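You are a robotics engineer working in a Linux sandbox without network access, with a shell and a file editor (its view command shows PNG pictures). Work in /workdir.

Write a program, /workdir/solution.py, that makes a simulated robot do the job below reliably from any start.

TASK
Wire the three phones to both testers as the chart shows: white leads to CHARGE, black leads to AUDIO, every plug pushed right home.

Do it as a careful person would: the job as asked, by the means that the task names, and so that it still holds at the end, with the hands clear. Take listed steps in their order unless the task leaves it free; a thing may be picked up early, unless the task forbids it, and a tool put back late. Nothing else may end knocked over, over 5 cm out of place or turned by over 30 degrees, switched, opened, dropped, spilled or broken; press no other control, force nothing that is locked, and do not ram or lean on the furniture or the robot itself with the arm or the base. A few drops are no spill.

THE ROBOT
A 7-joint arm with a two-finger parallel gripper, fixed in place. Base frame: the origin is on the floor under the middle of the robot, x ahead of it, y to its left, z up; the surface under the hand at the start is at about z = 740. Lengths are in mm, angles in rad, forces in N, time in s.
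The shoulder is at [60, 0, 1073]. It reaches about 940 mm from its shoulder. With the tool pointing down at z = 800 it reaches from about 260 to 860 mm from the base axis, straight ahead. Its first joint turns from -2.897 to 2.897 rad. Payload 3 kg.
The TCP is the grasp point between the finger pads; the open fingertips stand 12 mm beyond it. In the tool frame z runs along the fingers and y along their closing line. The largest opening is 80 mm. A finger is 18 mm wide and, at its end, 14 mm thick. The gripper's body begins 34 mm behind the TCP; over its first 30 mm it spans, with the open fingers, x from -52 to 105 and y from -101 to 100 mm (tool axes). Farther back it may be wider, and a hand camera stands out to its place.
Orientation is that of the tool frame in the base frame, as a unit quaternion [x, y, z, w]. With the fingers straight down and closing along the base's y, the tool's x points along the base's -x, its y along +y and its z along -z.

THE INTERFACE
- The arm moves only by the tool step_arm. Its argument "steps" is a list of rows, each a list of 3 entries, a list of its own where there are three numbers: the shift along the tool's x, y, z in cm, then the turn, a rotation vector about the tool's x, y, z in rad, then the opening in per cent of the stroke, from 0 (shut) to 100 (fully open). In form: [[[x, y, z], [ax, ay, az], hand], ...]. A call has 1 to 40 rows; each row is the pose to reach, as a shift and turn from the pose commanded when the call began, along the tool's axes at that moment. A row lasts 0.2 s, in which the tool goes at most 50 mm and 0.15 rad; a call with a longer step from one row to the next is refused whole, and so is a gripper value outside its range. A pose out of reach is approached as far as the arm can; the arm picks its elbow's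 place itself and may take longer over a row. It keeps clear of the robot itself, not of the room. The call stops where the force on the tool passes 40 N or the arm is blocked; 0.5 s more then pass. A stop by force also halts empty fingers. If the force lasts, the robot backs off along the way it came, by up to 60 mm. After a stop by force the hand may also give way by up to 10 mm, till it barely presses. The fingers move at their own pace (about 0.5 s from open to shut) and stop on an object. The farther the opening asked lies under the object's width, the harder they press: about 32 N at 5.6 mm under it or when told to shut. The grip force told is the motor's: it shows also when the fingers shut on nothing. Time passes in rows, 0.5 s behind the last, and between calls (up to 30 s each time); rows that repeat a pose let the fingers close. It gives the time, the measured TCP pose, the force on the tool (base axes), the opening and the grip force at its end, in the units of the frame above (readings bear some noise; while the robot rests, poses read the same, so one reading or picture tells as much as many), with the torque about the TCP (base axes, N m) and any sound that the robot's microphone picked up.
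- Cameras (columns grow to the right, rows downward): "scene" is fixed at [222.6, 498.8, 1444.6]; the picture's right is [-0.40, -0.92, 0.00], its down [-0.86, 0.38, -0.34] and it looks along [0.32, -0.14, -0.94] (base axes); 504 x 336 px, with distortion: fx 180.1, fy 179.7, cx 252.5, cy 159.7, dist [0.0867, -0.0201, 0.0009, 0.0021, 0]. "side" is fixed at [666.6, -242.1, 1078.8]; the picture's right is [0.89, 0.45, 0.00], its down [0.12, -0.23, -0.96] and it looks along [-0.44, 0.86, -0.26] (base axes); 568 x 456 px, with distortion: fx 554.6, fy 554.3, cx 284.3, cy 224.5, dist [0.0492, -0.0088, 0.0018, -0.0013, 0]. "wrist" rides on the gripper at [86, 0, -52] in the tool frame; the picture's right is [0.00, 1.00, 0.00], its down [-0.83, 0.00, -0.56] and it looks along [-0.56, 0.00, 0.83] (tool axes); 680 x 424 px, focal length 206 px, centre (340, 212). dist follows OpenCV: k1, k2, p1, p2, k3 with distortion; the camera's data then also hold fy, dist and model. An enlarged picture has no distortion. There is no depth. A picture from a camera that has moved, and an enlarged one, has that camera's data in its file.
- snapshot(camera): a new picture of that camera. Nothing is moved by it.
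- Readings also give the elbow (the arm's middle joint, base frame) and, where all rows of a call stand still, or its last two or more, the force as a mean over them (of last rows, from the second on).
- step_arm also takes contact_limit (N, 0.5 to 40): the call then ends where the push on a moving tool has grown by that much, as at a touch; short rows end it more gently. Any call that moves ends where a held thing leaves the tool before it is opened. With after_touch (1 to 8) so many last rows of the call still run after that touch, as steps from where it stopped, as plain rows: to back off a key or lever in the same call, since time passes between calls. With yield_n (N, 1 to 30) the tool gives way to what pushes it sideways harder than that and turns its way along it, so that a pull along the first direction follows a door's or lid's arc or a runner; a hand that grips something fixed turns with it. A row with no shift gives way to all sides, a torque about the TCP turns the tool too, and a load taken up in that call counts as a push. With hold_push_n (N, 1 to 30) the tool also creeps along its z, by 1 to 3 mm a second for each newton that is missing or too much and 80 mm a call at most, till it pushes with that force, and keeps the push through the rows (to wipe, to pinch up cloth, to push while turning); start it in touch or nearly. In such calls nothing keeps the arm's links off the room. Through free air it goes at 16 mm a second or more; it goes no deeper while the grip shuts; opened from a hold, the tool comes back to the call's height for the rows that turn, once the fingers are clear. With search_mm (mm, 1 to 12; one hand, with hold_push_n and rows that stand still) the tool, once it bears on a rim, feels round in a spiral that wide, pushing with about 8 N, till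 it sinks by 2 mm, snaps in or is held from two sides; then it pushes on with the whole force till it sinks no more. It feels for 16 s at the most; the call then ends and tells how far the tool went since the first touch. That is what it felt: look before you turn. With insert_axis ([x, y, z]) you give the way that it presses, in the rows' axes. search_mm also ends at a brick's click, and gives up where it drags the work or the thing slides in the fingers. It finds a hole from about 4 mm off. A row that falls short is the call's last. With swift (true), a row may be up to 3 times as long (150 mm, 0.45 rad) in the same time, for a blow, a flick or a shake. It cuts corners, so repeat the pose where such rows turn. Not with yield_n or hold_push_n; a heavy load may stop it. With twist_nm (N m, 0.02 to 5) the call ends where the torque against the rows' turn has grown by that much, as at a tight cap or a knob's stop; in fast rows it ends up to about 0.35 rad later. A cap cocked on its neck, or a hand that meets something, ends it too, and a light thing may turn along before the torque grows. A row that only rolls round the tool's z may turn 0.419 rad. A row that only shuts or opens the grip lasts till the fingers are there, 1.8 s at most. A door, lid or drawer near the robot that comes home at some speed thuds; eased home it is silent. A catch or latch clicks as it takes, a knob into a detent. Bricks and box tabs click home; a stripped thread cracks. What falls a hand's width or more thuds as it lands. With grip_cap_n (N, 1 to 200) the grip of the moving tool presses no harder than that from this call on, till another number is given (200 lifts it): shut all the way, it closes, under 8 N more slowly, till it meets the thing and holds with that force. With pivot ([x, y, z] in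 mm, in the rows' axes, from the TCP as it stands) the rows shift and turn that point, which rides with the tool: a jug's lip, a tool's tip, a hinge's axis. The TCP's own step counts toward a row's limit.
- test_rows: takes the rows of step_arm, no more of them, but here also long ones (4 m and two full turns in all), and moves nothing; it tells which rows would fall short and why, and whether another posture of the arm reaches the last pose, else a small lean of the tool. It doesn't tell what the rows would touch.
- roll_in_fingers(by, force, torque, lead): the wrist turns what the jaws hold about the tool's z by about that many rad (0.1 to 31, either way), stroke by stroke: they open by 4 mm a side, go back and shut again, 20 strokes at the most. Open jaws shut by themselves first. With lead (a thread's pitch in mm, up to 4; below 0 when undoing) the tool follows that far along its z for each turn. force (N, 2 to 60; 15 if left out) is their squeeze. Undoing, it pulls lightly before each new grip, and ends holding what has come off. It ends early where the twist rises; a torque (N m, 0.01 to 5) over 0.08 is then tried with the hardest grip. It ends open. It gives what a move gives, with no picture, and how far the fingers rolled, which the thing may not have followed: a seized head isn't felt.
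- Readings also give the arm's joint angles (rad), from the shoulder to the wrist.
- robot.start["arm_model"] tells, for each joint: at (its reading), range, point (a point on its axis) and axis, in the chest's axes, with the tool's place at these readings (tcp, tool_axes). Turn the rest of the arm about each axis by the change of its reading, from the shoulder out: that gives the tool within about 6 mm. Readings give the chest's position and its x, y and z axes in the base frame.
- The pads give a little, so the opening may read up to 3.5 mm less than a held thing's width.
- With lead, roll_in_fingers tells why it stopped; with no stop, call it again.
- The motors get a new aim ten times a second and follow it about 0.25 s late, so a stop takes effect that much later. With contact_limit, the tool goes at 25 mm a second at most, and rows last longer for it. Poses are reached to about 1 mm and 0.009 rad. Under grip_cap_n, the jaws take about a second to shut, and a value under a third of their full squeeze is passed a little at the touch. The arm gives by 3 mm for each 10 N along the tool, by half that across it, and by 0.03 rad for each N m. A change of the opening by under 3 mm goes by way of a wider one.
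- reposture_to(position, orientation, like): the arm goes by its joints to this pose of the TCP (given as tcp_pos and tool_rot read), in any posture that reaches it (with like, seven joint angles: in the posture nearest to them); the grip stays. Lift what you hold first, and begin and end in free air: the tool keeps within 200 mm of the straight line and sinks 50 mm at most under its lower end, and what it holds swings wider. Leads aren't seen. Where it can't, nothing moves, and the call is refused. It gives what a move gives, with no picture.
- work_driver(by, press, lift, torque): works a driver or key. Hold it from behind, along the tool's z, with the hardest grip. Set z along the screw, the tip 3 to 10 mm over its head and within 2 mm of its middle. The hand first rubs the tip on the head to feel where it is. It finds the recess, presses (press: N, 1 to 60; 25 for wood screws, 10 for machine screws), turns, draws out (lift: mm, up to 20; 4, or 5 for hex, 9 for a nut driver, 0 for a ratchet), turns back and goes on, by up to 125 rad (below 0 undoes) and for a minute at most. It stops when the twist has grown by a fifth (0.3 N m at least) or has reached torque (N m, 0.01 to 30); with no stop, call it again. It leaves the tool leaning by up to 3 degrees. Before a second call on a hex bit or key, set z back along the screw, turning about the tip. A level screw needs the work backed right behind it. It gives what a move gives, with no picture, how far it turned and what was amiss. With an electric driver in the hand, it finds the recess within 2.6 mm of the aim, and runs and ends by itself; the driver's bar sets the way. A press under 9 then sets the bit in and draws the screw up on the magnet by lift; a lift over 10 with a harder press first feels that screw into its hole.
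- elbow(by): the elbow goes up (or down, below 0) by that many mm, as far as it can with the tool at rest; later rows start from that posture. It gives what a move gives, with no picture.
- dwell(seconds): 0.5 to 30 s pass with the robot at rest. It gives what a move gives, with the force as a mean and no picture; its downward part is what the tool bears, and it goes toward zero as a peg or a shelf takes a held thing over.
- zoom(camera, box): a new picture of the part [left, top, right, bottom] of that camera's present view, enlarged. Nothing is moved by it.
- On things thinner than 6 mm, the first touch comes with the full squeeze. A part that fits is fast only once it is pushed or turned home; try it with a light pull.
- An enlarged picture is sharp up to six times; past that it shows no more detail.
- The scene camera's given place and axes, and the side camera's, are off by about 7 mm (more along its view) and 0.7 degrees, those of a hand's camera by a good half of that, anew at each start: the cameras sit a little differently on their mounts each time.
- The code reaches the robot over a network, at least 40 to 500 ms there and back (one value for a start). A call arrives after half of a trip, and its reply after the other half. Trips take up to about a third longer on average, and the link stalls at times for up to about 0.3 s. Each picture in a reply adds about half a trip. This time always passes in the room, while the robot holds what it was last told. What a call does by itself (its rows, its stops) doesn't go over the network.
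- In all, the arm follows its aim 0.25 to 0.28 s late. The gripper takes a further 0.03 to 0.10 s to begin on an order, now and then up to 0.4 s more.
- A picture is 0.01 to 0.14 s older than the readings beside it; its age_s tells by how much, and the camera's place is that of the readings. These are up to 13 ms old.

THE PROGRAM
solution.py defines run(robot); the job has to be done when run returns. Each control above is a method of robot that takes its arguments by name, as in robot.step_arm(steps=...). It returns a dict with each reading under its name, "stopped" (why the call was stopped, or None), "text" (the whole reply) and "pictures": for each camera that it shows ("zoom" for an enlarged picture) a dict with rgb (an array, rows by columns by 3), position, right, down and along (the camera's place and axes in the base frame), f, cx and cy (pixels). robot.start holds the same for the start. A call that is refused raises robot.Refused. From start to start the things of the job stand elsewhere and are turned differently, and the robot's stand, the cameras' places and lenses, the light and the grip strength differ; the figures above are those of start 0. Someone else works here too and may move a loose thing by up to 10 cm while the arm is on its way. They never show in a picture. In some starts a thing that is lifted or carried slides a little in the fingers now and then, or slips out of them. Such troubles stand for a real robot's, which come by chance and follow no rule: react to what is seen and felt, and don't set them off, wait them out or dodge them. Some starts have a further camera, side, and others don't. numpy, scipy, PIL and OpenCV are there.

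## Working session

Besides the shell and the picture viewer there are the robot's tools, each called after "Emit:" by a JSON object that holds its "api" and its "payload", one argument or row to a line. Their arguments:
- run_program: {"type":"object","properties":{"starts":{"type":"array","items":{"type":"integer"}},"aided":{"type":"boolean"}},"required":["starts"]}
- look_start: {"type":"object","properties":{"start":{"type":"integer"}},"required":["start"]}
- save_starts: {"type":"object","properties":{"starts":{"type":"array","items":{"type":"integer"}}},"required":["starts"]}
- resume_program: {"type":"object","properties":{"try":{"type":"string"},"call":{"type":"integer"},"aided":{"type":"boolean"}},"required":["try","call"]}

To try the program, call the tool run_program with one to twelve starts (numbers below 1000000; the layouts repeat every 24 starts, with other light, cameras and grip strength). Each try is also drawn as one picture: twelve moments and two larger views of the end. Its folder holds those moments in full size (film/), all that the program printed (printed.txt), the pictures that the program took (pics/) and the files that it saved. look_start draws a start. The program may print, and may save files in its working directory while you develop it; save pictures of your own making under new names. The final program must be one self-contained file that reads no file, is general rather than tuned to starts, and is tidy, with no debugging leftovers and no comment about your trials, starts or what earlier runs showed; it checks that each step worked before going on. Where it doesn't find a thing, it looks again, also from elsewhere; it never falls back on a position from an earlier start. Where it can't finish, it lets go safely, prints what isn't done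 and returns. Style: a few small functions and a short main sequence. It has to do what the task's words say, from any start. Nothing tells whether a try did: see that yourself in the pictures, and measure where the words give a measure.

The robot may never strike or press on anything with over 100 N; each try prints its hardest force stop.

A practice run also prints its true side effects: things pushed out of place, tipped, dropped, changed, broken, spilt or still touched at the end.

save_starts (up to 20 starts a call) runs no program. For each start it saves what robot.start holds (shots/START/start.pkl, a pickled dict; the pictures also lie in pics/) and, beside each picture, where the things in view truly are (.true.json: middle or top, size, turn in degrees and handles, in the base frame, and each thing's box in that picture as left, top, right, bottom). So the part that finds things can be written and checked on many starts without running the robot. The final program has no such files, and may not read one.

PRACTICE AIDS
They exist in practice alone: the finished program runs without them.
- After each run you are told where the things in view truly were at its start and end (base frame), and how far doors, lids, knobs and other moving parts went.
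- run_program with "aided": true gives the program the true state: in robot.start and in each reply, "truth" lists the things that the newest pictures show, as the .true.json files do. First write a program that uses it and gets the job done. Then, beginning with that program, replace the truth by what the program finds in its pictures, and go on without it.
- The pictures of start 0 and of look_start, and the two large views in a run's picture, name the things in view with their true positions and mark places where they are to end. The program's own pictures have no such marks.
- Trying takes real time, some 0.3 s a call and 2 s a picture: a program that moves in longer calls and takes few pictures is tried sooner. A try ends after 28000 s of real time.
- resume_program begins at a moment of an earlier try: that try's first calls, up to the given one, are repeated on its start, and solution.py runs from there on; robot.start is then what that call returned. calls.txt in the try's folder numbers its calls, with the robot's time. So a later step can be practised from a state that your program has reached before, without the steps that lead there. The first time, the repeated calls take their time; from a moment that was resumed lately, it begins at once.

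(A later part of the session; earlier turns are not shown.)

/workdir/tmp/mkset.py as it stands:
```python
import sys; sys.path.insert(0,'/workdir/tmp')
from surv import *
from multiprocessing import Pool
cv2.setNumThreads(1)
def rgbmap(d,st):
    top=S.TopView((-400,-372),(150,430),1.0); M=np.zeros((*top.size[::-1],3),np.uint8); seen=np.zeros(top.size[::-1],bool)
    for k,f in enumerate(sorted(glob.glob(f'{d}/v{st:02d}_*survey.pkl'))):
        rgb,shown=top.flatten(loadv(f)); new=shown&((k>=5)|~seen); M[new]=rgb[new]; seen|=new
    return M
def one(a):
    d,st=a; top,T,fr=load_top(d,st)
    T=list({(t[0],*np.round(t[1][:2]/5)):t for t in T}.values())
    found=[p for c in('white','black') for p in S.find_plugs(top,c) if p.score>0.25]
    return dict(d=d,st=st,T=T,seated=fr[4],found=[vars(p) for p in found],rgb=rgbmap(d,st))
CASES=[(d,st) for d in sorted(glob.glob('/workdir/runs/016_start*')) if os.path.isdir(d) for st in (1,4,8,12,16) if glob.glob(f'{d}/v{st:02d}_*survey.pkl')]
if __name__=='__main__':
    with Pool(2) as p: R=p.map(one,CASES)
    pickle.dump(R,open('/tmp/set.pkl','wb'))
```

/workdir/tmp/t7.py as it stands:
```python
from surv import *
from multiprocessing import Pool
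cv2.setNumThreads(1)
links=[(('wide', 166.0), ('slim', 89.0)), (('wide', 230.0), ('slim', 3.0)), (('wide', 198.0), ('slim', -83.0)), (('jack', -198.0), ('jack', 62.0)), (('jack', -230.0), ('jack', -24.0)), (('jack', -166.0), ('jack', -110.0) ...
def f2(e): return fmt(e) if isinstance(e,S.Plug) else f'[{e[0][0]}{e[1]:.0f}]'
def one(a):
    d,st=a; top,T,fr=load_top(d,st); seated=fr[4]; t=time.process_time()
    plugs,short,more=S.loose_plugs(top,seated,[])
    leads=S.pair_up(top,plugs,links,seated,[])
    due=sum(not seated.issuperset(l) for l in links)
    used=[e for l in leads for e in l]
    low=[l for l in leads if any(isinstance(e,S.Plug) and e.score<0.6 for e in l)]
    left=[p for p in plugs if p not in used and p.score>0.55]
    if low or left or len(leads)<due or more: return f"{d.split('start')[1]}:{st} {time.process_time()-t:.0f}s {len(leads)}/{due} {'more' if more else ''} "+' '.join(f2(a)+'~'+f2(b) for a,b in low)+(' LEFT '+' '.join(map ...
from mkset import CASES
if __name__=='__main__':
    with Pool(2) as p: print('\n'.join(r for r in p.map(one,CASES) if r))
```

Emit:
{"api": "run_program", "payload": {
  "starts": [148,151,154,156,158,163,165,166,175,180,187,190],
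  "aided": true
}}

```text
start 148: the program ran to its end; ended at 938 s after 489 calls; force stops 0; side effects: none; picture: runs/024_start148/film.png
truly, at the start (base frame, mm): white usb lead middle [70.0, 681.0, 742.0]; wide white plug middle [167.0, 764.0, 744.0], turned -59.0 degrees; slim white plug middle [189.0, 728.0, 743.0], turned -59.0 degrees; white usb lead middle [160.0, 572.0, 742.0]; wide white plug middle [264.0, 646.0, 744.0], turned -64.0 degrees; slim white plug middle [282.0, 608.0, 743.0], turned -64.0 degrees; white usb lead middle [232.0, 439.0, 742.0]; wide white plug middle [295.0, 549.0, 744.0], turned -39.0 degrees; slim white plug middle [327.0, 522.0, 743.0], turned -39.0 degrees; black audio lead middle [284.0, 386.0, 742.0]; black plug middle [366.0, 487.0, 744.0], turned -48.0 degrees; black plug middle [394.0, 456.0, 744.0], turned -48.0 degrees; black audio lead middle [365.0, 321.0, 742.0]; black plug middle [419.0, 439.0, 744.0], turned -34.0 degrees; black plug middle [454.0, 416.0, 744.0], turned -34.0 degrees; black audio lead middle [403.0, 241.0, 742.0]
truly, at the end (base frame, mm): white usb lead middle [309.0, 545.0, 764.0]; wide white plug middle [258.0, 694.0, 775.0], turned -45.0 degrees; slim white plug middle [458.0, 495.0, 775.0], turned -45.0 degrees; white usb lead middle [226.0, 554.0, 753.0]; wide white plug middle [281.0, 671.0, 775.0], turned -45.0 degrees; slim white plug middle [336.0, 617.0, 775.0], turned -45.0 degrees; white usb lead middle [243.0, 554.0, 757.0]; wide white plug middle [236.0, 716.0, 775.0], turned -43.0 degrees; slim white plug middle [397.0, 556.0, 775.0], turned -45.0 degrees; black audio lead middle [401.0, 437.0, 759.0]; black plug middle [418.0, 540.0,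 775.0], turned 135.0 degrees; black plug middle [563.0, 394.0, 775.0], turned -45.0 degrees; black audio lead middle [398.0, 386.0, 754.0]; black plug middle [479.0, 478.0, 775.0], turned -44.0 degrees; black plug middle [518.0, 439.0, 775.0], turned -45.0 degrees; black audio lead middle [387.0, 441.0, 759.0]
14 steps: All twelve plugs are home.

start 151: the program ran to its end; ended at 1050 s after 603 calls; force stops 0; side effects: none; picture: runs/024_start151/film.png
truly, at the start (base frame, mm): white usb lead middle [125.0, 535.0, 742.0]; wide white plug middle [207.0, 632.0, 744.0], turned -48.0 degrees; slim white plug middle [235.0, 601.0, 743.0], turned -48.0 degrees; white usb lead middle [154.0, 459.0, 742.0]; wide white plug middle [264.0, 523.0, 744.0], turned -71.0 degrees; slim white plug middle [278.0, 483.0, 743.0], turned -71.0 degrees; white usb lead middle [270.0, 382.0, 742.0]; wide white plug middle [364.0, 467.0, 744.0], turned -58.0 degrees; slim white plug middle [387.0, 432.0, 743.0], turned -58.0 degrees; black audio lead middle [380.0, 232.0, 743.0]; black plug middle [398.0, 360.0, 744.0], turned -22.0 degrees; black plug middle [436.0, 349.0, 744.0], turned -21.0 degrees; black audio lead middle [409.0, 229.0, 744.0]; black plug middle [493.0, 327.0, 744.0], turned -46.0 degrees; black plug middle [520.0, 296.0, 744.0], turned -49.0 degrees; black audio lead middle [605.0, 158.0, 742.0]
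truly, at the end (base frame, mm): white usb lead middle [274.0, 452.0, 758.0]; wide white plug middle [271.0, 611.0, 775.0], turned -45.0 degrees; slim white plug middle [432.0, 450.0, 775.0], turned -45.0 degrees; white usb lead middle [322.0, 417.0, 757.0]; wide white plug middle [294.0, 587.0, 775.0], turned -42.0 degrees; slim white plug middle [492.0, 390.0, 775.0], turned -46.0 degrees; white usb lead middle [253.0, 456.0, 754.0]; wide white plug middle [316.0, 566.0, 775.0], turned -45.0 degrees; slim white plug middle [371.0, 511.0, 775.0], turned -45.0 degrees; black audio lead middle [438.0, 331.0, 762.0]; black plug middle [454.0, 433.0, 775.0], turned -45.0 degrees; black plug middle [599.0, 288.0, 775.0], turned -46.0 degrees; black audio lead middle [442.0, 321.0, 758.0]; black plug middle [393.0, 494.0, 775.0], turned -44.0 degrees; black plug middle [576.0, 311.0, 775.0], turned -45.0 degrees; black audio lead middle [427.0, 327.0, 756.0]
15 steps: All twelve plugs are home.

start 154: the program ran to its end; ended at 726 s after 430 calls; force stops 0; side effects: none; picture: runs/024_start154/film.png
truly, at the start (base frame, mm): white usb lead middle [188.0, 434.0, 743.0]; wide white plug middle [257.0, 540.0, 744.0], turned -35.0 degrees; slim white plug middle [285.0, 515.0, 743.0], turned -40.0 degrees; white usb lead middle [227.0, 497.0, 742.0]; wide white plug middle [278.0, 614.0, 744.0], turned -33.0 degrees; slim white plug middle [313.0, 591.0, 743.0], turned -33.0 degrees; white usb lead middle [276.0, 447.0, 742.0]; wide white plug middle [346.0, 553.0, 744.0], turned -41.0 degrees; slim white plug middle [377.0, 525.0, 743.0], turned -43.0 degrees; black audio lead middle [317.0, 338.0, 742.0]; black plug middle [379.0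, 452.0, 744.0], turned -38.0 degrees; black plug middle [413.0, 426.0, 744.0], turned -38.0 degrees; black audio lead middle [393.0, 265.0, 742.0]; black plug middle [475.0, 366.0, 744.0], turned -49.0 degrees; black plug middle [503.0, 334.0, 744.0], turned -49.0 degrees; black audio lead middle [483.0, 221.0, 742.0]
truly, at the end (base frame, mm): white usb lead middle [316.0, 494.0, 759.0]; wide white plug middle [293.0, 659.0, 775.0], turned -45.0 degrees; slim white plug middle [492.0, 461.0, 775.0], turned -45.0 degrees; white usb lead middle [282.0, 519.0, 757.0]; wide white plug middle [271.0, 681.0, 775.0], turned -44.0 degrees; slim white plug middle [432.0, 521.0, 775.0], turned -45.0 degrees; white usb lead middle [259.0, 521.0, 754.0]; wide white plug middle [316.0, 636.0, 775.0], turned -45.0 degrees; slim white plug middle [371.0, 583.0, 775.0], turned -45.0 degrees; black audio lead middle [442.0, 351.0, 753.0]; black plug middle [453.0, 504.0, 775.0], turned -44.0 degrees; black plug middle [599.0, 359.0, 775.0], turned -46.0 degrees; black audio lead middle [431.0, 353.0, 753.0]; black plug middle [514.0, 444.0, 775.0], turned -45.0 degrees; black plug middle [553.0, 404.0, 775.0], turned -45.0 degrees; black audio lead middle [434.0, 424.0, 767.0]
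12 steps: All twelve plugs are home.

start 156: the program ran to its end; ended at 818 s after 474 calls; force stops 0; side effects: none; picture: runs/024_start156/film.png
truly, at the start (base frame, mm): white usb lead middle [301.0, 462.0, 744.0]; wide white plug middle [360.0, 574.0, 744.0], turned -39.0 degrees; slim white plug middle [393.0, 550.0, 744.0], turned -36.0 degrees; white usb lead middle [343.0, 524.0, 745.0]; wide white plug middle [409.0, 629.0, 744.0], turned -43.0 degrees; slim white plug middle [440.0, 601.0, 743.0], turned -43.0 degrees; white usb lead middle [365.0, 495.0, 743.0]; wide white plug middle [464.0, 575.0, 744.0], turned -61.0 degrees; slim white plug middle [483.0, 538.0, 743.0], turned -58.0 degrees; black audio lead middle [420.0, 386.0, 742.0]; black plug middle [507.0, 482.0, 744.0], turned -51.0 degrees; black plug middle [533.0, 450.0, 744.0], turned -51.0 degrees; black audio lead middle [486.0, 334.0, 742.0]; black plug middle [580.0, 423.0, 744.0], turned -56.0 degrees; black plug middle [604.0, 389.0, 744.0], turned -56.0 degrees; black audio lead middle [613.0, 230.0, 742.0]
truly, at the end (base frame, mm): white usb lead middle [432.0, 538.0, 767.0]; wide white plug middle [400.0, 694.0, 775.0], turned -45.0 degrees; slim white plug middle [598.0, 495.0, 776.0], turned -48.0 degrees; white usb lead middle [384.0, 556.0, 767.0]; wide white plug middle [422.0, 670.0, 775.0], turned -41.0 degrees; slim white plug middle [477.0, 617.0, 775.0], turned -45.0 degrees; white usb lead middle [405.0, 556.0, 772.0]; wide white plug middle [377.0, 716.0, 775.0], turned -44.0 degrees; slim white plug middle [538.0, 557.0, 775.0], turned -45.0 degrees; black audio lead middle [544.0, 393.0, 758.0]; black plug middle [559.0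, 540.0, 775.0], turned -45.0 degrees; black plug middle [705.0, 394.0, 775.0], turned -45.0 degrees; black audio lead middle [548.0, 373.0, 754.0]; black plug middle [620.0, 478.0, 775.0], turned -44.0 degrees; black plug middle [659.0, 439.0, 775.0], turned -45.0 degrees; black audio lead middle [525.0, 427.0, 765.0]
13 steps: All twelve plugs are home.

start 158: the program ran to its end; ended at 1594 s after 986 calls; force stops 0; side effects: none; picture: runs/024_start158/film.png
truly, at the start (base frame, mm): white usb lead middle [56.0, 513.0, 743.0]; wide white plug middle [99.0, 635.0, 744.0], turned -28.0 degrees; slim white plug middle [132.0, 611.0, 743.0], turned -31.0 degrees; white usb lead middle [83.0, 508.0, 744.0]; wide white plug middle [178.0, 591.0, 744.0], turned -54.0 degrees; slim white plug middle [200.0, 556.0, 743.0], turned -58.0 degrees; white usb lead middle [188.0, 463.0, 742.0]; wide white plug middle [286.0, 543.0, 744.0], turned -60.0 degrees; slim white plug middle [307.0, 507.0, 743.0], turned -60.0 degrees; black audio lead middle [271.0, 368.0, 744.0]; black plug middle [341.0, 476.0, 744.0], turned -42.0 degrees; black plug middle [374.0, 450.0, 744.0], turned -45.0 degrees; black audio lead middle [276.0, 342.0, 743.0]; black plug middle [392.0, 394.0, 744.0], turned -77.0 degrees; black plug middle [407.0, 357.0, 744.0], turned -70.0 degrees; black audio lead middle [512.0, 307.0, 742.0]
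truly, at the end (base frame, mm): white usb lead middle [217.0, 516.0, 756.0]; wide white plug middle [200.0, 681.0, 775.0], turned -44.0 degrees; slim white plug middle [361.0, 521.0, 775.0], turned -45.0 degrees; white usb lead middle [249.0, 491.0, 756.0]; wide white plug middle [223.0, 658.0, 775.0], turned -44.0 degrees; slim white plug middle [422.0, 460.0, 775.0], turned -45.0 degrees; white usb lead middle [213.0, 509.0, 752.0]; wide white plug middle [246.0, 635.0, 775.0], turned -42.0 degrees; slim white plug middle [300.0, 582.0, 775.0], turned -45.0 degrees; black audio lead middle [371.0, 353.0, 755.0]; black plug middle [383.0, 504.0, 775.0], turned -45.0 degrees; black plug middle [528.0, 359.0, 775.0], turned -45.0 degrees; black audio lead middle [363.0, 353.0, 753.0]; black plug middle [443.0, 443.0, 775.0], turned -45.0 degrees; black plug middle [483.0, 404.0, 775.0], turned -45.0 degrees; black audio lead middle [353.0, 387.0, 759.0]
31 steps: All twelve plugs are home.

start 163: the program ran to its end; ended at 1941 s after 1048 calls; force stops 1, the hardest at 40 N; side effects: none; picture: runs/024_start163/film.png
truly, at the start (base frame, mm): white usb lead middle [126.0, 503.0, 742.0]; wide white plug middle [159.0, 626.0, 744.0], turned -24.0 degrees; slim white plug middle [197.0, 609.0, 743.0], turned -24.0 degrees; white usb lead middle [191.0, 451.0, 743.0]; wide white plug middle [230.0, 567.0, 744.0], turned -33.0 degrees; slim white plug middle [267.0, 556.0, 743.0], turned -30.0 degrees; white usb lead middle [217.0, 399.0, 743.0]; wide white plug middle [311.0, 484.0, 744.0], turned -56.0 degrees; slim white plug middle [333.0, 449.0, 743.0], turned -58.0 degrees; black audio lead middle [287.0, 271.0, 743.0];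 black plug middle [356.0, 388.0, 744.0], turned -33.0 degrees; black plug middle [368.0, 363.0, 744.0], turned -36.0 degrees; black audio lead middle [331.0, 258.0, 743.0]; black plug middle [432.0, 337.0, 744.0], turned -55.0 degrees; black plug middle [453.0, 307.0, 744.0], turned -64.0 degrees; black audio lead middle [425.0, 173.0, 742.0]
truly, at the end (base frame, mm): white usb lead middle [311.0, 478.0, 767.0]; wide white plug middle [258.0, 623.0, 775.0], turned -45.0 degrees; slim white plug middle [458.0, 425.0, 775.0], turned -45.0 degrees; white usb lead middle [231.0, 491.0, 755.0]; wide white plug middle [281.0, 600.0, 775.0], turned -42.0 degrees; slim white plug middle [335.0, 547.0, 774.0], turned -46.0 degrees; white usb lead middle [258.0, 482.0, 757.0]; wide white plug middle [236.0, 645.0, 774.0], turned -43.0 degrees; slim white plug middle [396.0, 486.0, 775.0], turned -45.0 degrees; black audio lead middle [418.0, 327.0, 754.0]; black plug middle [563.0, 323.0, 775.0], turned -45.0 degrees; black plug middle [418.0, 469.0, 775.0], turned -45.0 degrees; black audio lead middle [386.0, 353.0, 754.0]; black plug middle [479.0, 407.0, 775.0], turned -44.0 degrees; black plug middle [518.0, 369.0, 775.0], turned -45.0 degrees; black audio lead middle [394.0, 376.0, 761.0]
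30 steps: All twelve plugs are home.

start 165: the program ran to its end; ended at 3417 s after 1529 calls; force stops 2, the hardest at 40 N; side effects: none; picture: runs/024_start165/film.png
truly, at the start (base frame, mm): white usb lead middle [72.0, 630.0, 742.0]; wide white plug middle [120.0, 747.0, 744.0], turned -32.0 degrees; slim white plug middle [156.0, 725.0, 743.0], turned -32.0 degrees; white usb lead middle [108.0, 571.0, 742.0]; wide white plug middle [176.0, 678.0, 744.0], turned -42.0 degrees; slim white plug middle [207.0, 650.0, 743.0], turned -42.0 degrees; white usb lead middle [175.0, 537.0, 742.0]; wide white plug middle [249.0, 640.0, 744.0], turned -45.0 degrees; slim white plug middle [278.0, 611.0, 743.0], turned -45.0 degrees; black audio lead middle [239.0, 474.0, 744.0]; black plug middle [298.0, 587.0, 744.0], turned -37.0 degrees; black plug middle [332.0, 562.0, 744.0], turned -37.0 degrees; black audio lead middle [192.0, 429.0, 742.0]; black plug middle [289.0, 517.0, 744.0], turned -57.0 degrees; black plug middle [312.0, 481.0, 744.0], turned -57.0 degrees; black audio lead middle [464.0, 302.0, 742.0]
truly, at the end (base frame, mm): white usb lead middle [210.0, 599.0, 758.0]; wide white plug middle [187.0, 765.0, 775.0], turned -45.0 degrees; slim white plug middle [387.0, 566.0, 775.0], turned -46.0 degrees; white usb lead middle [143.0, 639.0, 754.0]; wide white plug middle [210.0, 742.0, 775.0], turned -45.0 degrees; slim white plug middle [266.0, 687.0, 775.0], turned -45.0 degrees; white usb lead middle [176.0, 625.0, 757.0]; wide white plug middle [165.0, 787.0, 775.0], turned -45.0 degrees; slim white plug middle [326.0, 627.0, 775.0], turned -45.0 degrees; black audio lead middle [333.0, 479.0, 752.0];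 black plug middle [447.0, 510.0, 775.0], turned 134.0 degrees; black plug middle [348.0, 610.0, 775.0], turned -45.0 degrees; black audio lead middle [335.0, 522.0, 764.0]; black plug middle [287.0, 671.0, 775.0], turned -45.0 degrees; black plug middle [492.0, 464.0, 775.0], turned -45.0 degrees; black audio lead middle [332.0, 523.0, 769.0]
33 steps: All twelve plugs are home.

start 166: the program ran to its end; ended at 1258 s after 650 calls; force stops 0; side effects: none; picture: runs/024_start166/film.png
truly, at the start (base frame, mm): white usb lead middle [746.0, -158.0, 742.0]; wide white plug middle [870.0, -182.0, 744.0], turned -111.0 degrees; white usb lead middle [565.0, -96.0, 742.0]; wide white plug middle [645.0, -195.0, 744.0], turned -151.0 degrees; slim white plug middle [609.0, -216.0, 743.0], turned -151.0 degrees; white usb lead middle [486.0, -195.0, 742.0]; wide white plug middle [584.0, -276.0, 744.0], turned -139.0 degrees; slim white plug middle [552.0, -304.0, 743.0], turned -139.0 degrees; black audio lead middle [395.0, -278.0, 742.0]; black plug middle [509.0, -343.0, 744.0], turned -127.0 degrees; black plug middle [487.0, -366.0, 744.0], turned -130.0 degrees; black audio lead middle [372.0, -304.0, 753.0]; black plug middle [455.0, -407.0, 744.0], turned -136.0 degrees; black plug middle [426.0, -414.0, 744.0], turned -137.0 degrees; black audio lead middle [331.0, -475.0, 742.0]; black plug middle [412.0, -577.0, 744.0], turned -150.0 degrees
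truly, at the end (base frame, mm): white usb lead middle [586.0, -278.0, 772.0]; wide white plug middle [729.0, -223.0, 775.0], turned -134.0 degrees; slim white plug middle [531.0, -423.0, 775.0], turned -135.0 degrees; white usb lead middle [602.0, -180.0, 754.0]; wide white plug middle [705.0, -246.0, 775.0], turned -131.0 degrees; slim white plug middle [653.0, -300.0, 775.0], turned -135.0 degrees; white usb lead middle [594.0, -202.0, 757.0]; wide white plug middle [752.0, -199.0, 775.0], turned -139.0 degrees; slim white plug middle [592.0, -361.0, 775.0], turned -135.0 degrees; black audio lead middle [437.0, -361.0, 756.0]; black plug middle [575.0, -383.0, 775.0], turned -135.0 degrees; black plug middle [429.0, -528.0, 775.0], turned -135.0 degrees; black audio lead middle [465.0, -342.0, 757.0]; black plug middle [636.0, -322.0, 775.0], turned -135.0 degrees; black plug middle [452.0, -506.0, 775.0], turned -135.0 degrees; black audio lead middle [420.0, -368.0, 757.0]
16 steps: All twelve plugs are home.

start 175: the program ran to its end; ended at 2289 s after 1200 calls; force stops 0; side effects: none; picture: runs/024_start175/film.png
truly, at the start (base frame, mm): white usb lead middle [126.0, 535.0, 742.0]; wide white plug middle [207.0, 632.0, 744.0], turned -48.0 degrees; slim white plug middle [235.0, 601.0, 743.0], turned -48.0 degrees; white usb lead middle [154.0, 459.0, 742.0]; wide white plug middle [264.0, 523.0, 744.0], turned -71.0 degrees; slim white plug middle [278.0, 483.0, 743.0], turned -71.0 degrees; white usb lead middle [270.0, 382.0, 742.0]; wide white plug middle [364.0, 467.0, 744.0], turned -58.0 degrees; slim white plug middle [387.0, 432.0, 743.0], turned -58.0 degrees; black audio lead middle [380.0, 232.0, 743.0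]; black plug middle [398.0, 360.0, 744.0], turned -22.0 degrees; black plug middle [436.0, 349.0, 744.0], turned -21.0 degrees; black audio lead middle [409.0, 229.0, 744.0]; black plug middle [493.0, 327.0, 744.0], turned -46.0 degrees; black plug middle [521.0, 296.0, 744.0], turned -49.0 degrees; black audio lead middle [605.0, 158.0, 742.0]
truly, at the end (base frame, mm): white usb lead middle [287.0, 444.0, 757.0]; wide white plug middle [271.0, 610.0, 775.0], turned -45.0 degrees; slim white plug middle [432.0, 450.0, 774.0], turned -44.0 degrees; white usb lead middle [321.0, 423.0, 756.0]; wide white plug middle [294.0, 588.0, 775.0], turned -45.0 degrees; slim white plug middle [493.0, 389.0, 775.0], turned -45.0 degrees; white usb lead middle [254.0, 456.0, 754.0]; wide white plug middle [316.0, 565.0, 775.0], turned -45.0 degrees; slim white plug middle [372.0, 511.0, 775.0], turned -45.0 degrees; black audio lead middle [459.0, 323.0, 769.0]; black plug middle [453.0, 433.0, 775.0], turned -45.0 degrees; black plug middle [599.0, 288.0, 775.0], turned -45.0 degrees; black audio lead middle [440.0, 361.0, 775.0]; black plug middle [575.0, 310.0, 775.0], turned 134.0 degrees; black plug middle [393.0, 494.0, 775.0], turned 135.0 degrees; black audio lead middle [427.0, 314.0, 754.0]
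33 steps: All twelve plugs are home.

start 180: the program ran to its end; ended at 963 s after 542 calls; force stops 0; side effects: none; picture: runs/024_start180/film.png
truly, at the start (base frame, mm): white usb lead middle [301.0, 462.0, 744.0]; wide white plug middle [360.0, 574.0, 744.0], turned -39.0 degrees; slim white plug middle [393.0, 550.0, 744.0], turned -36.0 degrees; white usb lead middle [343.0, 524.0, 745.0]; wide white plug middle [409.0, 629.0, 744.0], turned -43.0 degrees; slim white plug middle [440.0, 601.0, 743.0], turned -43.0 degrees; white usb lead middle [365.0, 495.0, 743.0]; wide white plug middle [464.0, 575.0, 744.0], turned -61.0 degrees; slim white plug middle [483.0, 538.0, 743.0], turned -58.0 degrees; black audio lead middle [420.0, 386.0, 742.0]; black plug middle [507.0, 482.0, 744.0], turned -51.0 degrees; black plug middle [533.0, 450.0, 744.0], turned -51.0 degrees; black audio lead middle [486.0, 334.0, 742.0]; black plug middle [580.0, 423.0, 744.0], turned -56.0 degrees; black plug middle [604.0, 389.0, 744.0], turned -56.0 degrees; black audio lead middle [613.0, 230.0, 742.0]
truly, at the end (base frame, mm): white usb lead middle [370.0, 562.0, 756.0]; wide white plug middle [422.0, 672.0, 775.0], turned -45.0 degrees; slim white plug middle [477.0, 618.0, 775.0], turned -46.0 degrees; white usb lead middle [431.0, 520.0, 758.0]; wide white plug middle [399.0, 694.0, 775.0], turned -44.0 degrees; slim white plug middle [599.0, 496.0, 775.0], turned -45.0 degrees; white usb lead middle [392.0, 561.0, 755.0]; wide white plug middle [377.0, 717.0, 775.0], turned -44.0 degrees; slim white plug middle [538.0, 556.0, 776.0], turned -43.0 degrees; black audio lead middle [536.0, 432.0, 758.0]; black plug middle [559.0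, 540.0, 775.0], turned -51.0 degrees; black plug middle [705.0, 394.0, 775.0], turned -45.0 degrees; black audio lead middle [545.0, 405.0, 757.0]; black plug middle [620.0, 479.0, 775.0], turned -44.0 degrees; black plug middle [660.0, 439.0, 775.0], turned -45.0 degrees; black audio lead middle [527.0, 439.0, 758.0]
15 steps: All twelve plugs are home.

start 187: the program ran to its end; ended at 3130 s after 1657 calls; force stops 0; side effects: none; picture: runs/024_start187/film.png
truly, at the start (base frame, mm): white usb lead middle [126.0, 503.0, 742.0]; wide white plug middle [159.0, 626.0, 744.0], turned -25.0 degrees; slim white plug middle [197.0, 609.0, 743.0], turned -25.0 degrees; white usb lead middle [192.0, 451.0, 743.0]; wide white plug middle [230.0, 567.0, 744.0], turned -33.0 degrees; slim white plug middle [267.0, 556.0, 743.0], turned -30.0 degrees; white usb lead middle [217.0, 399.0, 743.0]; wide white plug middle [312.0, 484.0, 744.0], turned -56.0 degrees; slim white plug middle [334.0, 449.0, 743.0], turned -58.0 degrees; black audio lead middle [287.0, 271.0, 743.0]; black plug middle [356.0, 387.0, 744.0], turned -33.0 degrees; black plug middle [368.0, 363.0, 744.0], turned -36.0 degrees; black audio lead middle [331.0, 258.0, 743.0]; black plug middle [432.0, 337.0, 744.0], turned -55.0 degrees; black plug middle [453.0, 307.0, 744.0], turned -64.0 degrees; black audio lead middle [425.0, 172.0, 742.0]
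truly, at the end (base frame, mm): white usb lead middle [273.0, 471.0, 757.0]; wide white plug middle [236.0, 646.0, 775.0], turned -45.0 degrees; slim white plug middle [452.0, 427.0, 775.0], turned -65.0 degrees; white usb lead middle [246.0, 501.0, 762.0]; wide white plug middle [258.0, 623.0, 775.0], turned -43.0 degrees; slim white plug middle [336.0, 546.0, 774.0], turned 135.0 degrees; white usb lead middle [298.0, 423.0, 755.0]; wide white plug middle [272.0, 417.0, 746.0], turned -107.0 degrees; slim white plug middle [397.0, 485.0, 775.0], turned -44.0 degrees; black audio lead middle [418.0, 332.0, 760.0]; black plug middle [563.0, 323.0, 775.0], turned -45.0 degrees; black plug middle [418.0, 469.0, 775.0], turned -45.0 degrees; black audio lead middle [401.0, 308.0, 755.0]; black plug middle [478.0, 408.0, 775.0], turned -45.0 degrees; black plug middle [518.0, 368.0, 775.0], turned -45.0 degrees; black audio lead middle [375.0, 359.0, 756.0]
48 steps: Not done: these sockets are still empty: [('wide', 166.0)]

start 190: the program ran to its end; ended at 1099 s after 614 calls; force stops 0; side effects: none; picture: runs/024_start190/film.png
truly, at the start (base frame, mm): white usb lead middle [746.0, -158.0, 742.0]; wide white plug middle [870.0, -182.0, 744.0], turned -111.0 degrees; white usb lead middle [565.0, -96.0, 742.0]; wide white plug middle [645.0, -195.0, 744.0], turned -151.0 degrees; slim white plug middle [609.0, -215.0, 743.0], turned -151.0 degrees; white usb lead middle [486.0, -195.0, 742.0]; wide white plug middle [584.0, -276.0, 744.0], turned -139.0 degrees; slim white plug middle [552.0, -304.0, 743.0], turned -139.0 degrees; black audio lead middle [395.0, -278.0, 742.0]; black plug middle [510.0, -343.0, 744.0], turned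 -127.0 degrees; black plug middle [487.0, -366.0, 744.0], turned -130.0 degrees; black audio lead middle [372.0, -304.0, 753.0]; black plug middle [455.0, -407.0, 744.0], turned -136.0 degrees; black plug middle [426.0, -414.0, 744.0], turned -137.0 degrees; black audio lead middle [331.0, -475.0, 742.0]; black plug middle [412.0, -577.0, 744.0], turned -150.0 degrees
truly, at the end (base frame, mm): white usb lead middle [587.0, -277.0, 769.0]; wide white plug middle [729.0, -223.0, 775.0], turned -135.0 degrees; slim white plug middle [531.0, -421.0, 775.0], turned -139.0 degrees; white usb lead middle [602.0, -179.0, 754.0]; wide white plug middle [706.0, -246.0, 775.0], turned -134.0 degrees; slim white plug middle [653.0, -300.0, 775.0], turned -135.0 degrees; white usb lead middle [592.0, -205.0, 756.0]; wide white plug middle [752.0, -200.0, 774.0], turned -135.0 degrees; slim white plug middle [592.0, -362.0, 775.0], turned -135.0 degrees; black audio lead middle [421.0, -372.0, 756.0]; black plug middle [575.0, -383.0, 775.0], turned -135.0 degrees; black plug middle [429.0, -528.0, 775.0], turned -135.0 degrees; black audio lead middle [424.0, -361.0, 754.0]; black plug middle [514.0, -444.0, 775.0], turned -134.0 degrees; black plug middle [475.0, -483.0, 775.0], turned -135.0 degrees; black audio lead middle [492.0, -361.0, 768.0]
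17 steps: All twelve plugs are home.
```

```bash
cd /workdir/tmp; ls ../runs | tail -12; cat steps.py; python steps.py '024_start187' | cut -c1-220
```

```text
024_start148
024_start151
024_start154
024_start156
024_start158
024_start163
024_start165
024_start166
024_start175
024_start180
024_start187
024_start190
import sys,re,glob
for a in sys.argv[1:]:
  for d in sorted(glob.glob('/workdir/runs/'+a.split(':')[0]),key=lambda s:(len(s),s)):
    if not glob.glob(d+'/log.txt'): continue
    lo,hi=map(int,a.split(':')[1].split('-')) if ':' in a else (0,999)
    blks=open(d+'/log.txt').read().split('===== step ')[1:]
    print('#####',d.split('/')[-1],len(blks),'steps',[l for l in blks[-1].split('\n') if l.startswith('PRINT')][-1:] if blks else '')
    for blk in blks:
        n=int(blk.split()[0]); out=[]; odd=False
        if not lo<=n<=hi: continue
        seats=[]
        for l in blk.split('\n'):
            k=len(out)
            if l.startswith('** survey') and 'extra' in l: out.append('EXTRA')
            if l.startswith('** seat'):
                p=l.split(); seats.append(1)
                if p[3]=='None' or float(p[3])>0.8: out.append(p[2]+p[3])
            if l.startswith('!!') and (not out or l.split(': ')[1][:30] not in out[-1]): out.append('!'+l.split(': ')[1][:36])
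            if l.startswith('** draw out'): out.append('DRAW'+l[11:])
            if 'DOWNGRADED' in l: out.append('DOWN'+l.split()[3])
            if l.startswith('** push again'): out.append('PUSH')
            if 'search_' in l and 'TEXT' not in l: out.append('S') if 'S' in out or ':' in a else (out.append('S'),(k:=k+1))
            if 'STOP' in l and 'search_' not in l: out.append('STOP')
            if 'TEXT' in l and ' pop' in l: out.append('POP')
            if 'TEXT' in l and 'thud' in l: out.append('THUD')
            if l.startswith('** pushed') and 'True True' not in l: out.append(l[3:22].split('[')[0])
            if 'ODD' in l or l.startswith('** hold') and 'SQUARE' not in l: odd=True
            odd|=len(out)>k
            if l.startswith('** move'): out.append(l[8:].replace(' -> ','>'))
            if l.startswith('** exact'):
                m=re.search(r'\|(\d+)\).* z ([-\d.]+) p (\S+)',l); out.append('x'+m[1]+('' if float(m[2])<6.5 else '@z'+m[2])+('' if float(m[3])==0 else 'p'+m[3]))
            if l.startswith('** hold'):
                m=re.search(r'(SQUARE|cable|plug) \[(.*?)\] h(\S+) lean (\S+) skew (\S+) w(\S+) entry \[(.*?)\] clutter (\d+)',l); e=[round(float(x)) for x in m[7].split()]
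                out.append(('' if m[1]=='SQUARE' else m[1].upper()+' ')+(f'sk{m[5]} ' if float(m[5]) else '')+(f'e{e[0]},{e[1]} ' if any(e) else '')+(f'c{m[8]}' if m[8]!='0' else ''))
        if odd or ':' in a: print(n,' '.join(o for o in out if o), f'({len(seats)} seats)' if len(seats)>3 else '')
##### 024_start187 48 steps ["PRINT Not done: these sockets are still empty: [('wide', 166.0)]"]
3 s(-33,154,-22|99)>[s89] x100 sk0.15 e0,-8 c148 !the fingers came down on something 
4 s(-33,154,-19|98)>[s89] x100 CABLE sk0.60 c2 POP !the lead is caught, or has slipped o 
5 EXTRA [w230]None [w230]None [w230]None w(-10,256,26|75)>[w230] x100 CABLE  (4 seats)
6 w(-11,257,34|76)>[w230] x100 CABLE sk-0.15 e-4,0 c102 !the fingers came down on something 
7 w(-11,256,37|76)>[w230] x100 CABLE e-8,12 c96 !the fingers shut to 0.1 mm 
9 EXTRA w(111,-260,4|59)>[w230] x0 
10 THUD [w230]None [w230]None [w230]None DRAW [s3] POP S pushed False False  !the plug slipped out (4 seats)
11 [w230]None [w230]None [w230]None [s3]3.50 [s3]3.60 [s3]3.40 PUSH w(-78,209,26|81)>[w230] x80 CABLE sk-0.15 e4,-20 c47 !the fingers shut to 0.1 mm (7 seats)
12 w(-158,110,-56|79)>[w230] x69 CABLE  
13 w(-185,94,-62|82)>[w230] x78 e-24,-4  DOWN13.4 
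14 w(-159,110,-54|83)>[w230] x73@z8.5 PLUG e-20,-4  
15 w(-200,78,-69|91)>[w230] x73@z10.5 PLUG  
16 EXTRA [w230]None [w230]None [w230]None j(-82,-130,-11|91)>[j-110] x95 (4 seats)
17 EXTRA [w230]None [w230]None [w230]None j(-67,-176,6|79)>[j-166] x95 (5 seats)
18 EXTRA [w230]None [w230]None [w230]None j(-74,-228,-4|82)>[j62] x95 (6 seats)
19 EXTRA [w230]None [w230]None [w230]None j(-84,-269,-62|85)>[j-198] x92 sk0.30  (7 seats)
20 EXTRA [w230]None [w230]None [w230]None j(-101,-37,11|89)>[j-230] x98 c4 (8 seats)
21 EXTRA [w230]None [w230]None [w230]None j(-84,-71,37|93)>[j-24] x99 (9 seats)
22 EXTRA [w230]None [w230]None [w230]None s(-71,195,-9|93)>[s-83] x99 e0,-12 c292 !the fingers came down on something (10 seats)
23 EXTRA s(-70,197,-6|90)>[s-83] x97 CABLE sk0.15 e8,-12 c59 
24 EXTRA [w230]None [w230]None [w230]None w(-69,177,9|86)>[w230] x100 PLUG sk0.45  (10 seats)
25 EXTRA [w230]None [w230]None [w230]None w(-78,131,17|91)>[w198] x82@z7.7 PLUG sk0.30  (10 seats)
26 EXTRA [w230]None [w230]None [w230]None w(-48,114,23|100)>[w198] x100 sk0.30 c4 (10 seats)
27 w(-154,124,-73|88)>[w230] x62@z11.2 CABLE sk0.15 e-12,-12  !the fingers shut to 0.0 mm 
28 EXTRA s(-17,183,-33|92)>[s-83] x30@z12.9 
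30 [w230]None [w230]None [w230]None w(-180,197,39|30)>[w230] x28@z7.8 (11 seats)
31 EXTRA s(-16,182,-34|89)>[s-83] x26@z10.7 
34 [w230]None [w230]None [w230]None DRAW [w198] POP (11 seats)
35 EXTRA [w230]None [w230]None [w230]None w(-75,270,17|83)>[w230] x100 (11 seats)
36 EXTRA s(-169,119,-144|89)>[s-83] x79@z8.6 CABLE  
38 EXTRA w(-152,56,151|65)>[w166] ODD x64 CABLE e20,8  
39 w(-171,53,142|100)>[w166] ODD x81@z10.8 CABLE sk0.30 e-24,-8 c24 
40 s(-211,69,-125|100)>[s89] ODD x95 CABLE  
41 s(-231,54,-120|100)>[s89] ODD x99 !the lead is caught, or has slipped o 
42 s(-234,50,-118|100)>[s89] ODD x100 !the lead is caught, or has slipped o 
43 s(-234,44,-112|99)>[s89] ODD x97 PLUG  
44 s(-259,62,-120|100)>[s89] ODD x99 !the lead is caught, or has slipped o 
45 s(-259,61,-120|100)>[s89] ODD x98 !the lead is caught, or has slipped o 
46 s(-259,61,-120|100)>[s89] ODD x99 PLUG  
47 s(-228,45,-103|99)>[s89] ODD x100 PLUG sk0.30  
48 s(-256,53,-112|100)>[s89] ODD x99 sk0.60  
```

```bash
cd /workdir/tmp; python steps.py '024_start14*' '024_start15*' '024_start16*' '024_start175' '024_start180' '024_start190' | cut -c1-200
```

```text
##### 024_start148 14 steps ['PRINT All twelve plugs are home.']
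11 s(-22,272,23|100)>[s-83] x100 CABLE  
13 j(-14,-15,-41|49)>[j-24] ODD x54 CABLE e0,16  
##### 024_start151 15 steps ['PRINT All twelve plugs are home.']
9 j(-24,-144,38|82)>[j-110] x91 CABLE sk-0.15 c144 !the fingers shut to 9.1 mm 
10 j(48,-324,19|88)>[j-166] x94 sk0.45  S S S 
12 j(-16,-143,30|83)>[j62] x92 CABLE sk-1.05 e-12,-28  !the fingers shut to 7.2 mm 
13 j(-14,-146,17|65)>[j62] x82 CABLE  
14 j(-58,-177,4|79)>[j-198] ODD x81@z8.5 S S 
15 j(-52,-116,48|76)>[j62] ODD x76@z7.8 sk-0.30 e-8,-16  [j-166]1.40 PUSH (13 seats)
##### 024_start154 12 steps ['PRINT All twelve plugs are home.']
##### 024_start156 13 steps ['PRINT All twelve plugs are home.']
3 EXTRA w(-36,144,-23|100)>[w166] x100 S 
4 EXTRA s(-37,103,-28|98)>[s89] x100 sk0.15  
11 w(-79,155,15|82)>[w198] x97 CABLE sk-0.30 e16,8 c2 
13 s(-88,79,-73|100)>[s-83] x81 e0,-12  [w230]1.00 [w166]0.90 [s-83]1.60 PUSH (13 seats)
##### 024_start158 31 steps ['PRINT All twelve plugs are home.']
7 s(-99,200,36|80)>[s3] x82 PLUG sk-0.30 e-4,8  !the fingers came down on something 
10 j(57,-332,-34|97)>[j-198] x98 CABLE  
11 s(-85,182,30|53)>[s3] x76 PLUG sk-0.45 e0,28  !the fingers came down on something 
12 w(-94,175,56|77)>[w230] x92 sk-0.60 e-12,12  !the fingers came down on something 
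13 EXTRA j(25,-287,-54|89)>[j-198] x69@z14.3 !the plug cannot be reached 
14 s(-57,139,13|100)>[s3] x91 PLUG sk-0.60 e0,-12 c14 
15 s(-62,222,41|95)>[s3] x100 sk-0.15 c1 !the fingers came down on something 
16 s(-64,220,47|99)>[s3] x100 PLUG sk-0.30 c2 
18 w(-73,188,62|81)>[w230] x92 sk-0.15 e-16,0 c64 !the fingers came down on something 
19 w(-66,180,69|94)>[w230] x100 CABLE e-4,0 c90 
22 j(25,-287,-54|30)>[j62] x63 CABLE sk0.75 e-24,4  !the fingers shut to 0.3 mm 
24 j(18,-281,-43|92)>[j62] x71@z10.6 !the plug cannot be reached 
25 j(-138,-194,152|36)>[j62] ODD x14 (11 seats)
27 j(18,-281,-43|95)>[j62] x73@z12.1 !the plug cannot be reached 
29 [w166]0.90 DRAW [j-198] POP (11 seats)
30 [w198]0.90 j(-99,-205,-52|60)>[j62] x73@z6.9 e12,12 c12 !the fingers came down on something (11 seats)
##### 024_start163 30 steps ['PRINT All twelve plugs are home.']
3 s(-33,154,-22|95)>[s89] x100 e-4,-8 c138 !the fingers came down on something 
6 s(-32,154,-22|96)>[s89] x100 CABLE sk0.45 e-4,0 c2 POP !the lead is caught, or has slipped o 
7 EXTRA [w230]None [w230]None [w230]None w(-10,241,21|72)>[w230] x100 CABLE sk-0.15 e8,4 c116 !the fingers came down on something (6 seats)
8 w(-10,242,21|74)>[w230] x100 CABLE c93 
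9 w(-51,227,38|60)>[w230] x97 sk-0.15 c266 !the fingers came down on something 
10 w(-50,227,41|69)>[w230] x99 sk-0.15 c246 !the fingers came down on something 
11 w(-50,228,41|97)>[w230] x100 PLUG sk-0.15 c117 
13 s(-58,172,2|88)>[s89] x97 CABLE sk0.15 e4,-12  
14 s(-66,123,-32|90)>[s89] x97 CABLE e0,-20 c19 
15 w(-72,102,-17|97)>[w166] x98 CABLE e0,-4 c48 
19 j(-75,-270,-2|85)>[j62] x98 S S S pushed False False  S S S pushed False False  !the plug did not go in 
20 j(-64,66,22|91)>[j62] x98 pushed False False  S S pushed False False  !the plug did not go in 
22 j(-93,-58,6|86)>[j-230] x94 CABLE c6 STOP !the fingers shut to 0.0 mm 
23 j(-93,-57,4|80)>[j-230] x90 e12,-4 c146 !the fingers came down on something 
24 j(-100,-36,-2|76)>[j-230] x89 CABLE c6 !the lead is caught, or has slipped o 
26 j(-99,-24,28|59)>[j-24] x86 e-16,12  !the fingers came down on something 
28 w(-68,273,22|78)>[w198] x100 CABLE  
##### 024_start165 33 steps ['PRINT All twelve plugs are home.']
1 j(-49,-4,9|98)>[j62] x97 S S S pushed False False  S S S pushed False False  !the lead is caught, or has slipped o 
2 j(-82,-87,-49|78)>[j-166] x77@z6.9 e0,-4 c5 S S pushed False False  !the plug slipped out 
3 j(-107,-49,-9|82)>[j-166] x79 sk-0.60  S S S pushed False False  S S S pushed False False  !the plug did not go in 
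12 j(-2,-318,11|93)>[j-166] x93 S S S pushed False False  S S S pushed False False  !the plug did not go in 
14 j(-17,-296,-38|93)>[j-166] x75 sk0.60  S S S pushed False False  S S S pushed False False  !the plug did not go in 
15 j(-46,-273,-52|78)>[j-166] x79@z6.5 sk0.60  S S S pushed False False  S S S pushed False False  !the plug did not go in 
16 j(-98,-292,-69|66)>[j-166] x86@z7.9 S S S pushed False False  S S S pushed False False  !the plug did not go in 
17 j(-72,-256,-58|70)>[j-166] x91 sk0.30  S S S pushed False False  S S S pushed False False  !the plug did not go in 
18 j(-80,-174,-23|77)>[j-166] x59@z11.9 sk-0.30 c7 S S S pushed False False  S S S pushed False False  !the plug did not go in 
19 j(-33,-153,-32|88)>[j-166] x79 sk0.60  S S S pushed False False  S S S pushed False False  !the plug did not go in 
20 j(-41,-161,-2|91)>[j-166] x91 sk0.45 e0,12  S S S pushed False False  S S S pushed False False  !the plug did not go in 
21 DRAW [j-110] POP S 
22 [j62]None [j62]None [j62]None j(-66,-201,56|56)>[j-198] ODD x76 e-4,-20  (13 seats)
23 j(-11,-207,5|30)>[j62] ODD x79@z11.4 CABLE sk0.15 e-28,-32  !the fingers shut to 0.1 mm 
24 j(-95,-143,-34|29)>[j62] ODD x29@z7.2 
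25 j(-4,-176,23|40)>[j62] ODD x47@z12.7 
26 [j62]None [j62]None [j62]None j(-7,-180,32|34)>[j62] ODD x34@z9.9 (14 seats)
27 j(-114,-130,142|33)>[j62] ODD x28 
28 j(-5,-175,26|35)>[j62] ODD x39@z12.0 
29 j(-95,-144,-34|27)>[j62] ODD x27@z12.9 
30 [j62]None [j62]None [j62]None [j-166]None DRAW [j-198] POP S (15 seats)
31 [j62]None [j62]None [j62]None j(-10,-181,15|38)>[j62] ODD x74@z7.1 CABLE e-16,-24 c8 !the fingers shut to 0.0 mm (14 seats)
32 j(-13,-147,30|74)>[j62] ODD x91 CABLE  
33 j(-68,-225,9|70)>[j62] ODD x78@z8.4 sk0.15  S S (12 seats)
##### 024_start166 16 steps ['PRINT All twelve plugs are home.']
7 j(-63,-139,-23|95)>[j-110] x90 S S S pushed False False  S S S pushed False False  !the plug did not go in 
10 w(71,331,23|84)>[w198] x100 CABLE  
11 w(-28,305,-19|64)>[w198] x95 CABLE  
15 j(23,-278,-9|100)>[j-110] x98 CABLE  
16 j(-70,-308,-52|79)>[j-110] x90@z6.5 sk0.30  S S [w198]1.10 PUSH (13 seats)
##### 024_start175 33 steps ['PRINT All twelve plugs are home.']
2 j(-92,-33,34|88)>[j-24] x96 pushed False False  S S pushed False False  !the plug did not go in 
9 j(-23,-145,41|82)>[j-24] x88 CABLE sk-0.30 c26 !the fingers shut to 10.9 mm 
10 j(-18,-149,28|79)>[j-24] x89 CABLE sk-0.90  !the fingers shut to 7.4 mm 
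11 j(-13,-154,15|67)>[j-24] x84 CABLE sk-0.15  !the fingers shut to 5.7 mm 
12 j(-14,-155,17|74)>[j-24] x93 CABLE sk-0.30 c2 !the fingers shut to 5.9 mm 
13 j(-13,-167,11|59)>[j-24] x86 CABLE sk0.60  
14 j(35,-285,17|95)>[j-166] x96 CABLE  
16 j(-9,-268,-2|98)>[j-110] x96 CABLE  
18 j(-75,-83,77|65)>[j-24] x69 sk0.15 e-4,-4 c115 !the fingers shut to 14.3 mm 
19 j(-72,-83,77|55)>[j-24] x68@z7.1 CABLE e-8,-4 c23 
20 j(-79,-101,65|77)>[j-24] x82 PLUG sk0.45  
21 j(-51,-145,49|65)>[j-24] x88 sk-0.45 e-8,-28  S S pushed False False  S pushed False False  !the plug did not go in 
22 j(-63,56,58|77)>[j-24] x73@z12.8 PLUG sk0.30  !the fingers shut to 0.0 mm 
23 j(-58,53,77|91)>[j-24] x94 sk-0.60 e8,-4 c81 !the fingers shut to 15.6 mm 
24 j(-56,51,69|73)>[j-24] x71 PLUG sk-0.45  
25 DRAW [j-230] POP 
26 PUSH [j-24]None [j-24]None [j-24]None j(-176,-123,101|73)>[j-24] x88 S pushed False False  !the plug slipped out (13 seats)
27 j(-234,-279,-161|92)>[j-198] x100 DOWN8.3 
28 j(-249,-263,-161|93)>[j-198] x99 DOWN8.6 
31 j(-79,-104,-39|36)>[j-24] ODD x23@z25.1 
32 j(-84,-79,-26|32)>[j-24] ODD x39@z17.1 
33 [j-24]5.10 [j-24]4.30 [j-24]5.50 PUSH !no plug was found for the empty sock (27 seats)
##### 024_start180 15 steps ['PRINT All twelve plugs are home.']
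8 j(-14,-20,-41|68)>[j-24] x53 CABLE sk0.15 e-16,-20  
9 j(-105,-83,-93|93)>[j-24] x86@z7.8 DOWN8.3 
10 j(-210,-50,-161|74)>[j-24] x88@z7.7 PLUG sk-0.15  
11 j(-193,-96,-157|63)>[j-24] x66 c3 S S 
15 s(-21,114,-43|92)>[s89] x90 sk0.45  S [s3]1.40 PUSH (13 seats)
##### 024_start190 17 steps ['PRINT All twelve plugs are home.']
7 w(72,332,26|92)>[w198] x99 CABLE sk-0.30  
8 s(86,291,13|99)>[s-83] x99 CABLE sk-0.30 e0,-4 c63 !the fingers came down on something 
11 s(86,291,11|99)>[s-83] x99 CABLE sk-0.30 e-4,0 c12 !the fingers shut to 0.4 mm 
12 s(87,291,13|100)>[s-83] x99 CABLE sk-0.45 e-4,0 c46 
16 j(22,-276,-5|99)>[j62] x97 CABLE  
```

```bash
cd /workdir/tmp; cat sv2.py | head -40; cat blk.py; python sv2.py 024 187:1 187:3 187:4 187:5 187:8 187:9 187:10 187:11 187:12
```

```text
from t7 import *
from mkset import rgbmap
def draw(a):
    d,st=a; top,T,fr=load_top(d,st); seated=fr[4]; M=rgbmap(d,st)
    plugs,short,more=S.loose_plugs(top,seated,[])
    M=np.ascontiguousarray(M.transpose(1,0,2)[::-1,::-1]); px=lambda p:(int(429-p[1]),int(149-p[0]))
    for p in plugs:
        cv2.arrowedLine(M,px(p.behind(-14)),px(p.behind(-30)),(255,0,0),1,tipLength=0.4); cv2.putText(M,f'{p.kind[0]}{p.score*100:.0f}',px(p.behind(-34)),0,0.4,(0,0,255),1)
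    for n,c,h,t in T: cv2.circle(M,px(c),2,(0,255,0),-1)
    cv2.putText(M,f"{d.split('start')[1]}:{st} "+' '.join(map(f2,seated)),(5,80),0,0.45,(255,255,255),1)
    return M[60:490]
if __name__=='__main__':
    C=[(f'/workdir/runs/{sys.argv[1]}_start'+a.split(':')[0],int(a.split(':')[1])) for a in sys.argv[2:]]
    with Pool(2) as p: tile(p.map(draw,C),2,'/tmp/a.png')
import sys,re,glob
for a in sys.argv[1:]:
    d,st=a.split(':'); blk=open(f'/workdir/runs/{d}/log.txt').read().split(f'===== step {st} ')[1].split('=====')[0]
    blk=blk[blk.find('** exact'):]
    print('##',a); 
    for l in blk.split('\n'):
        if l.startswith('** seat'): continue
        l=re.sub(r'J \[.*?\]','',l); l=re.sub(r' +',' ',l).replace('step_a ','').replace('[ ','[').replace(' ]',']')
        print(l[:170])
```

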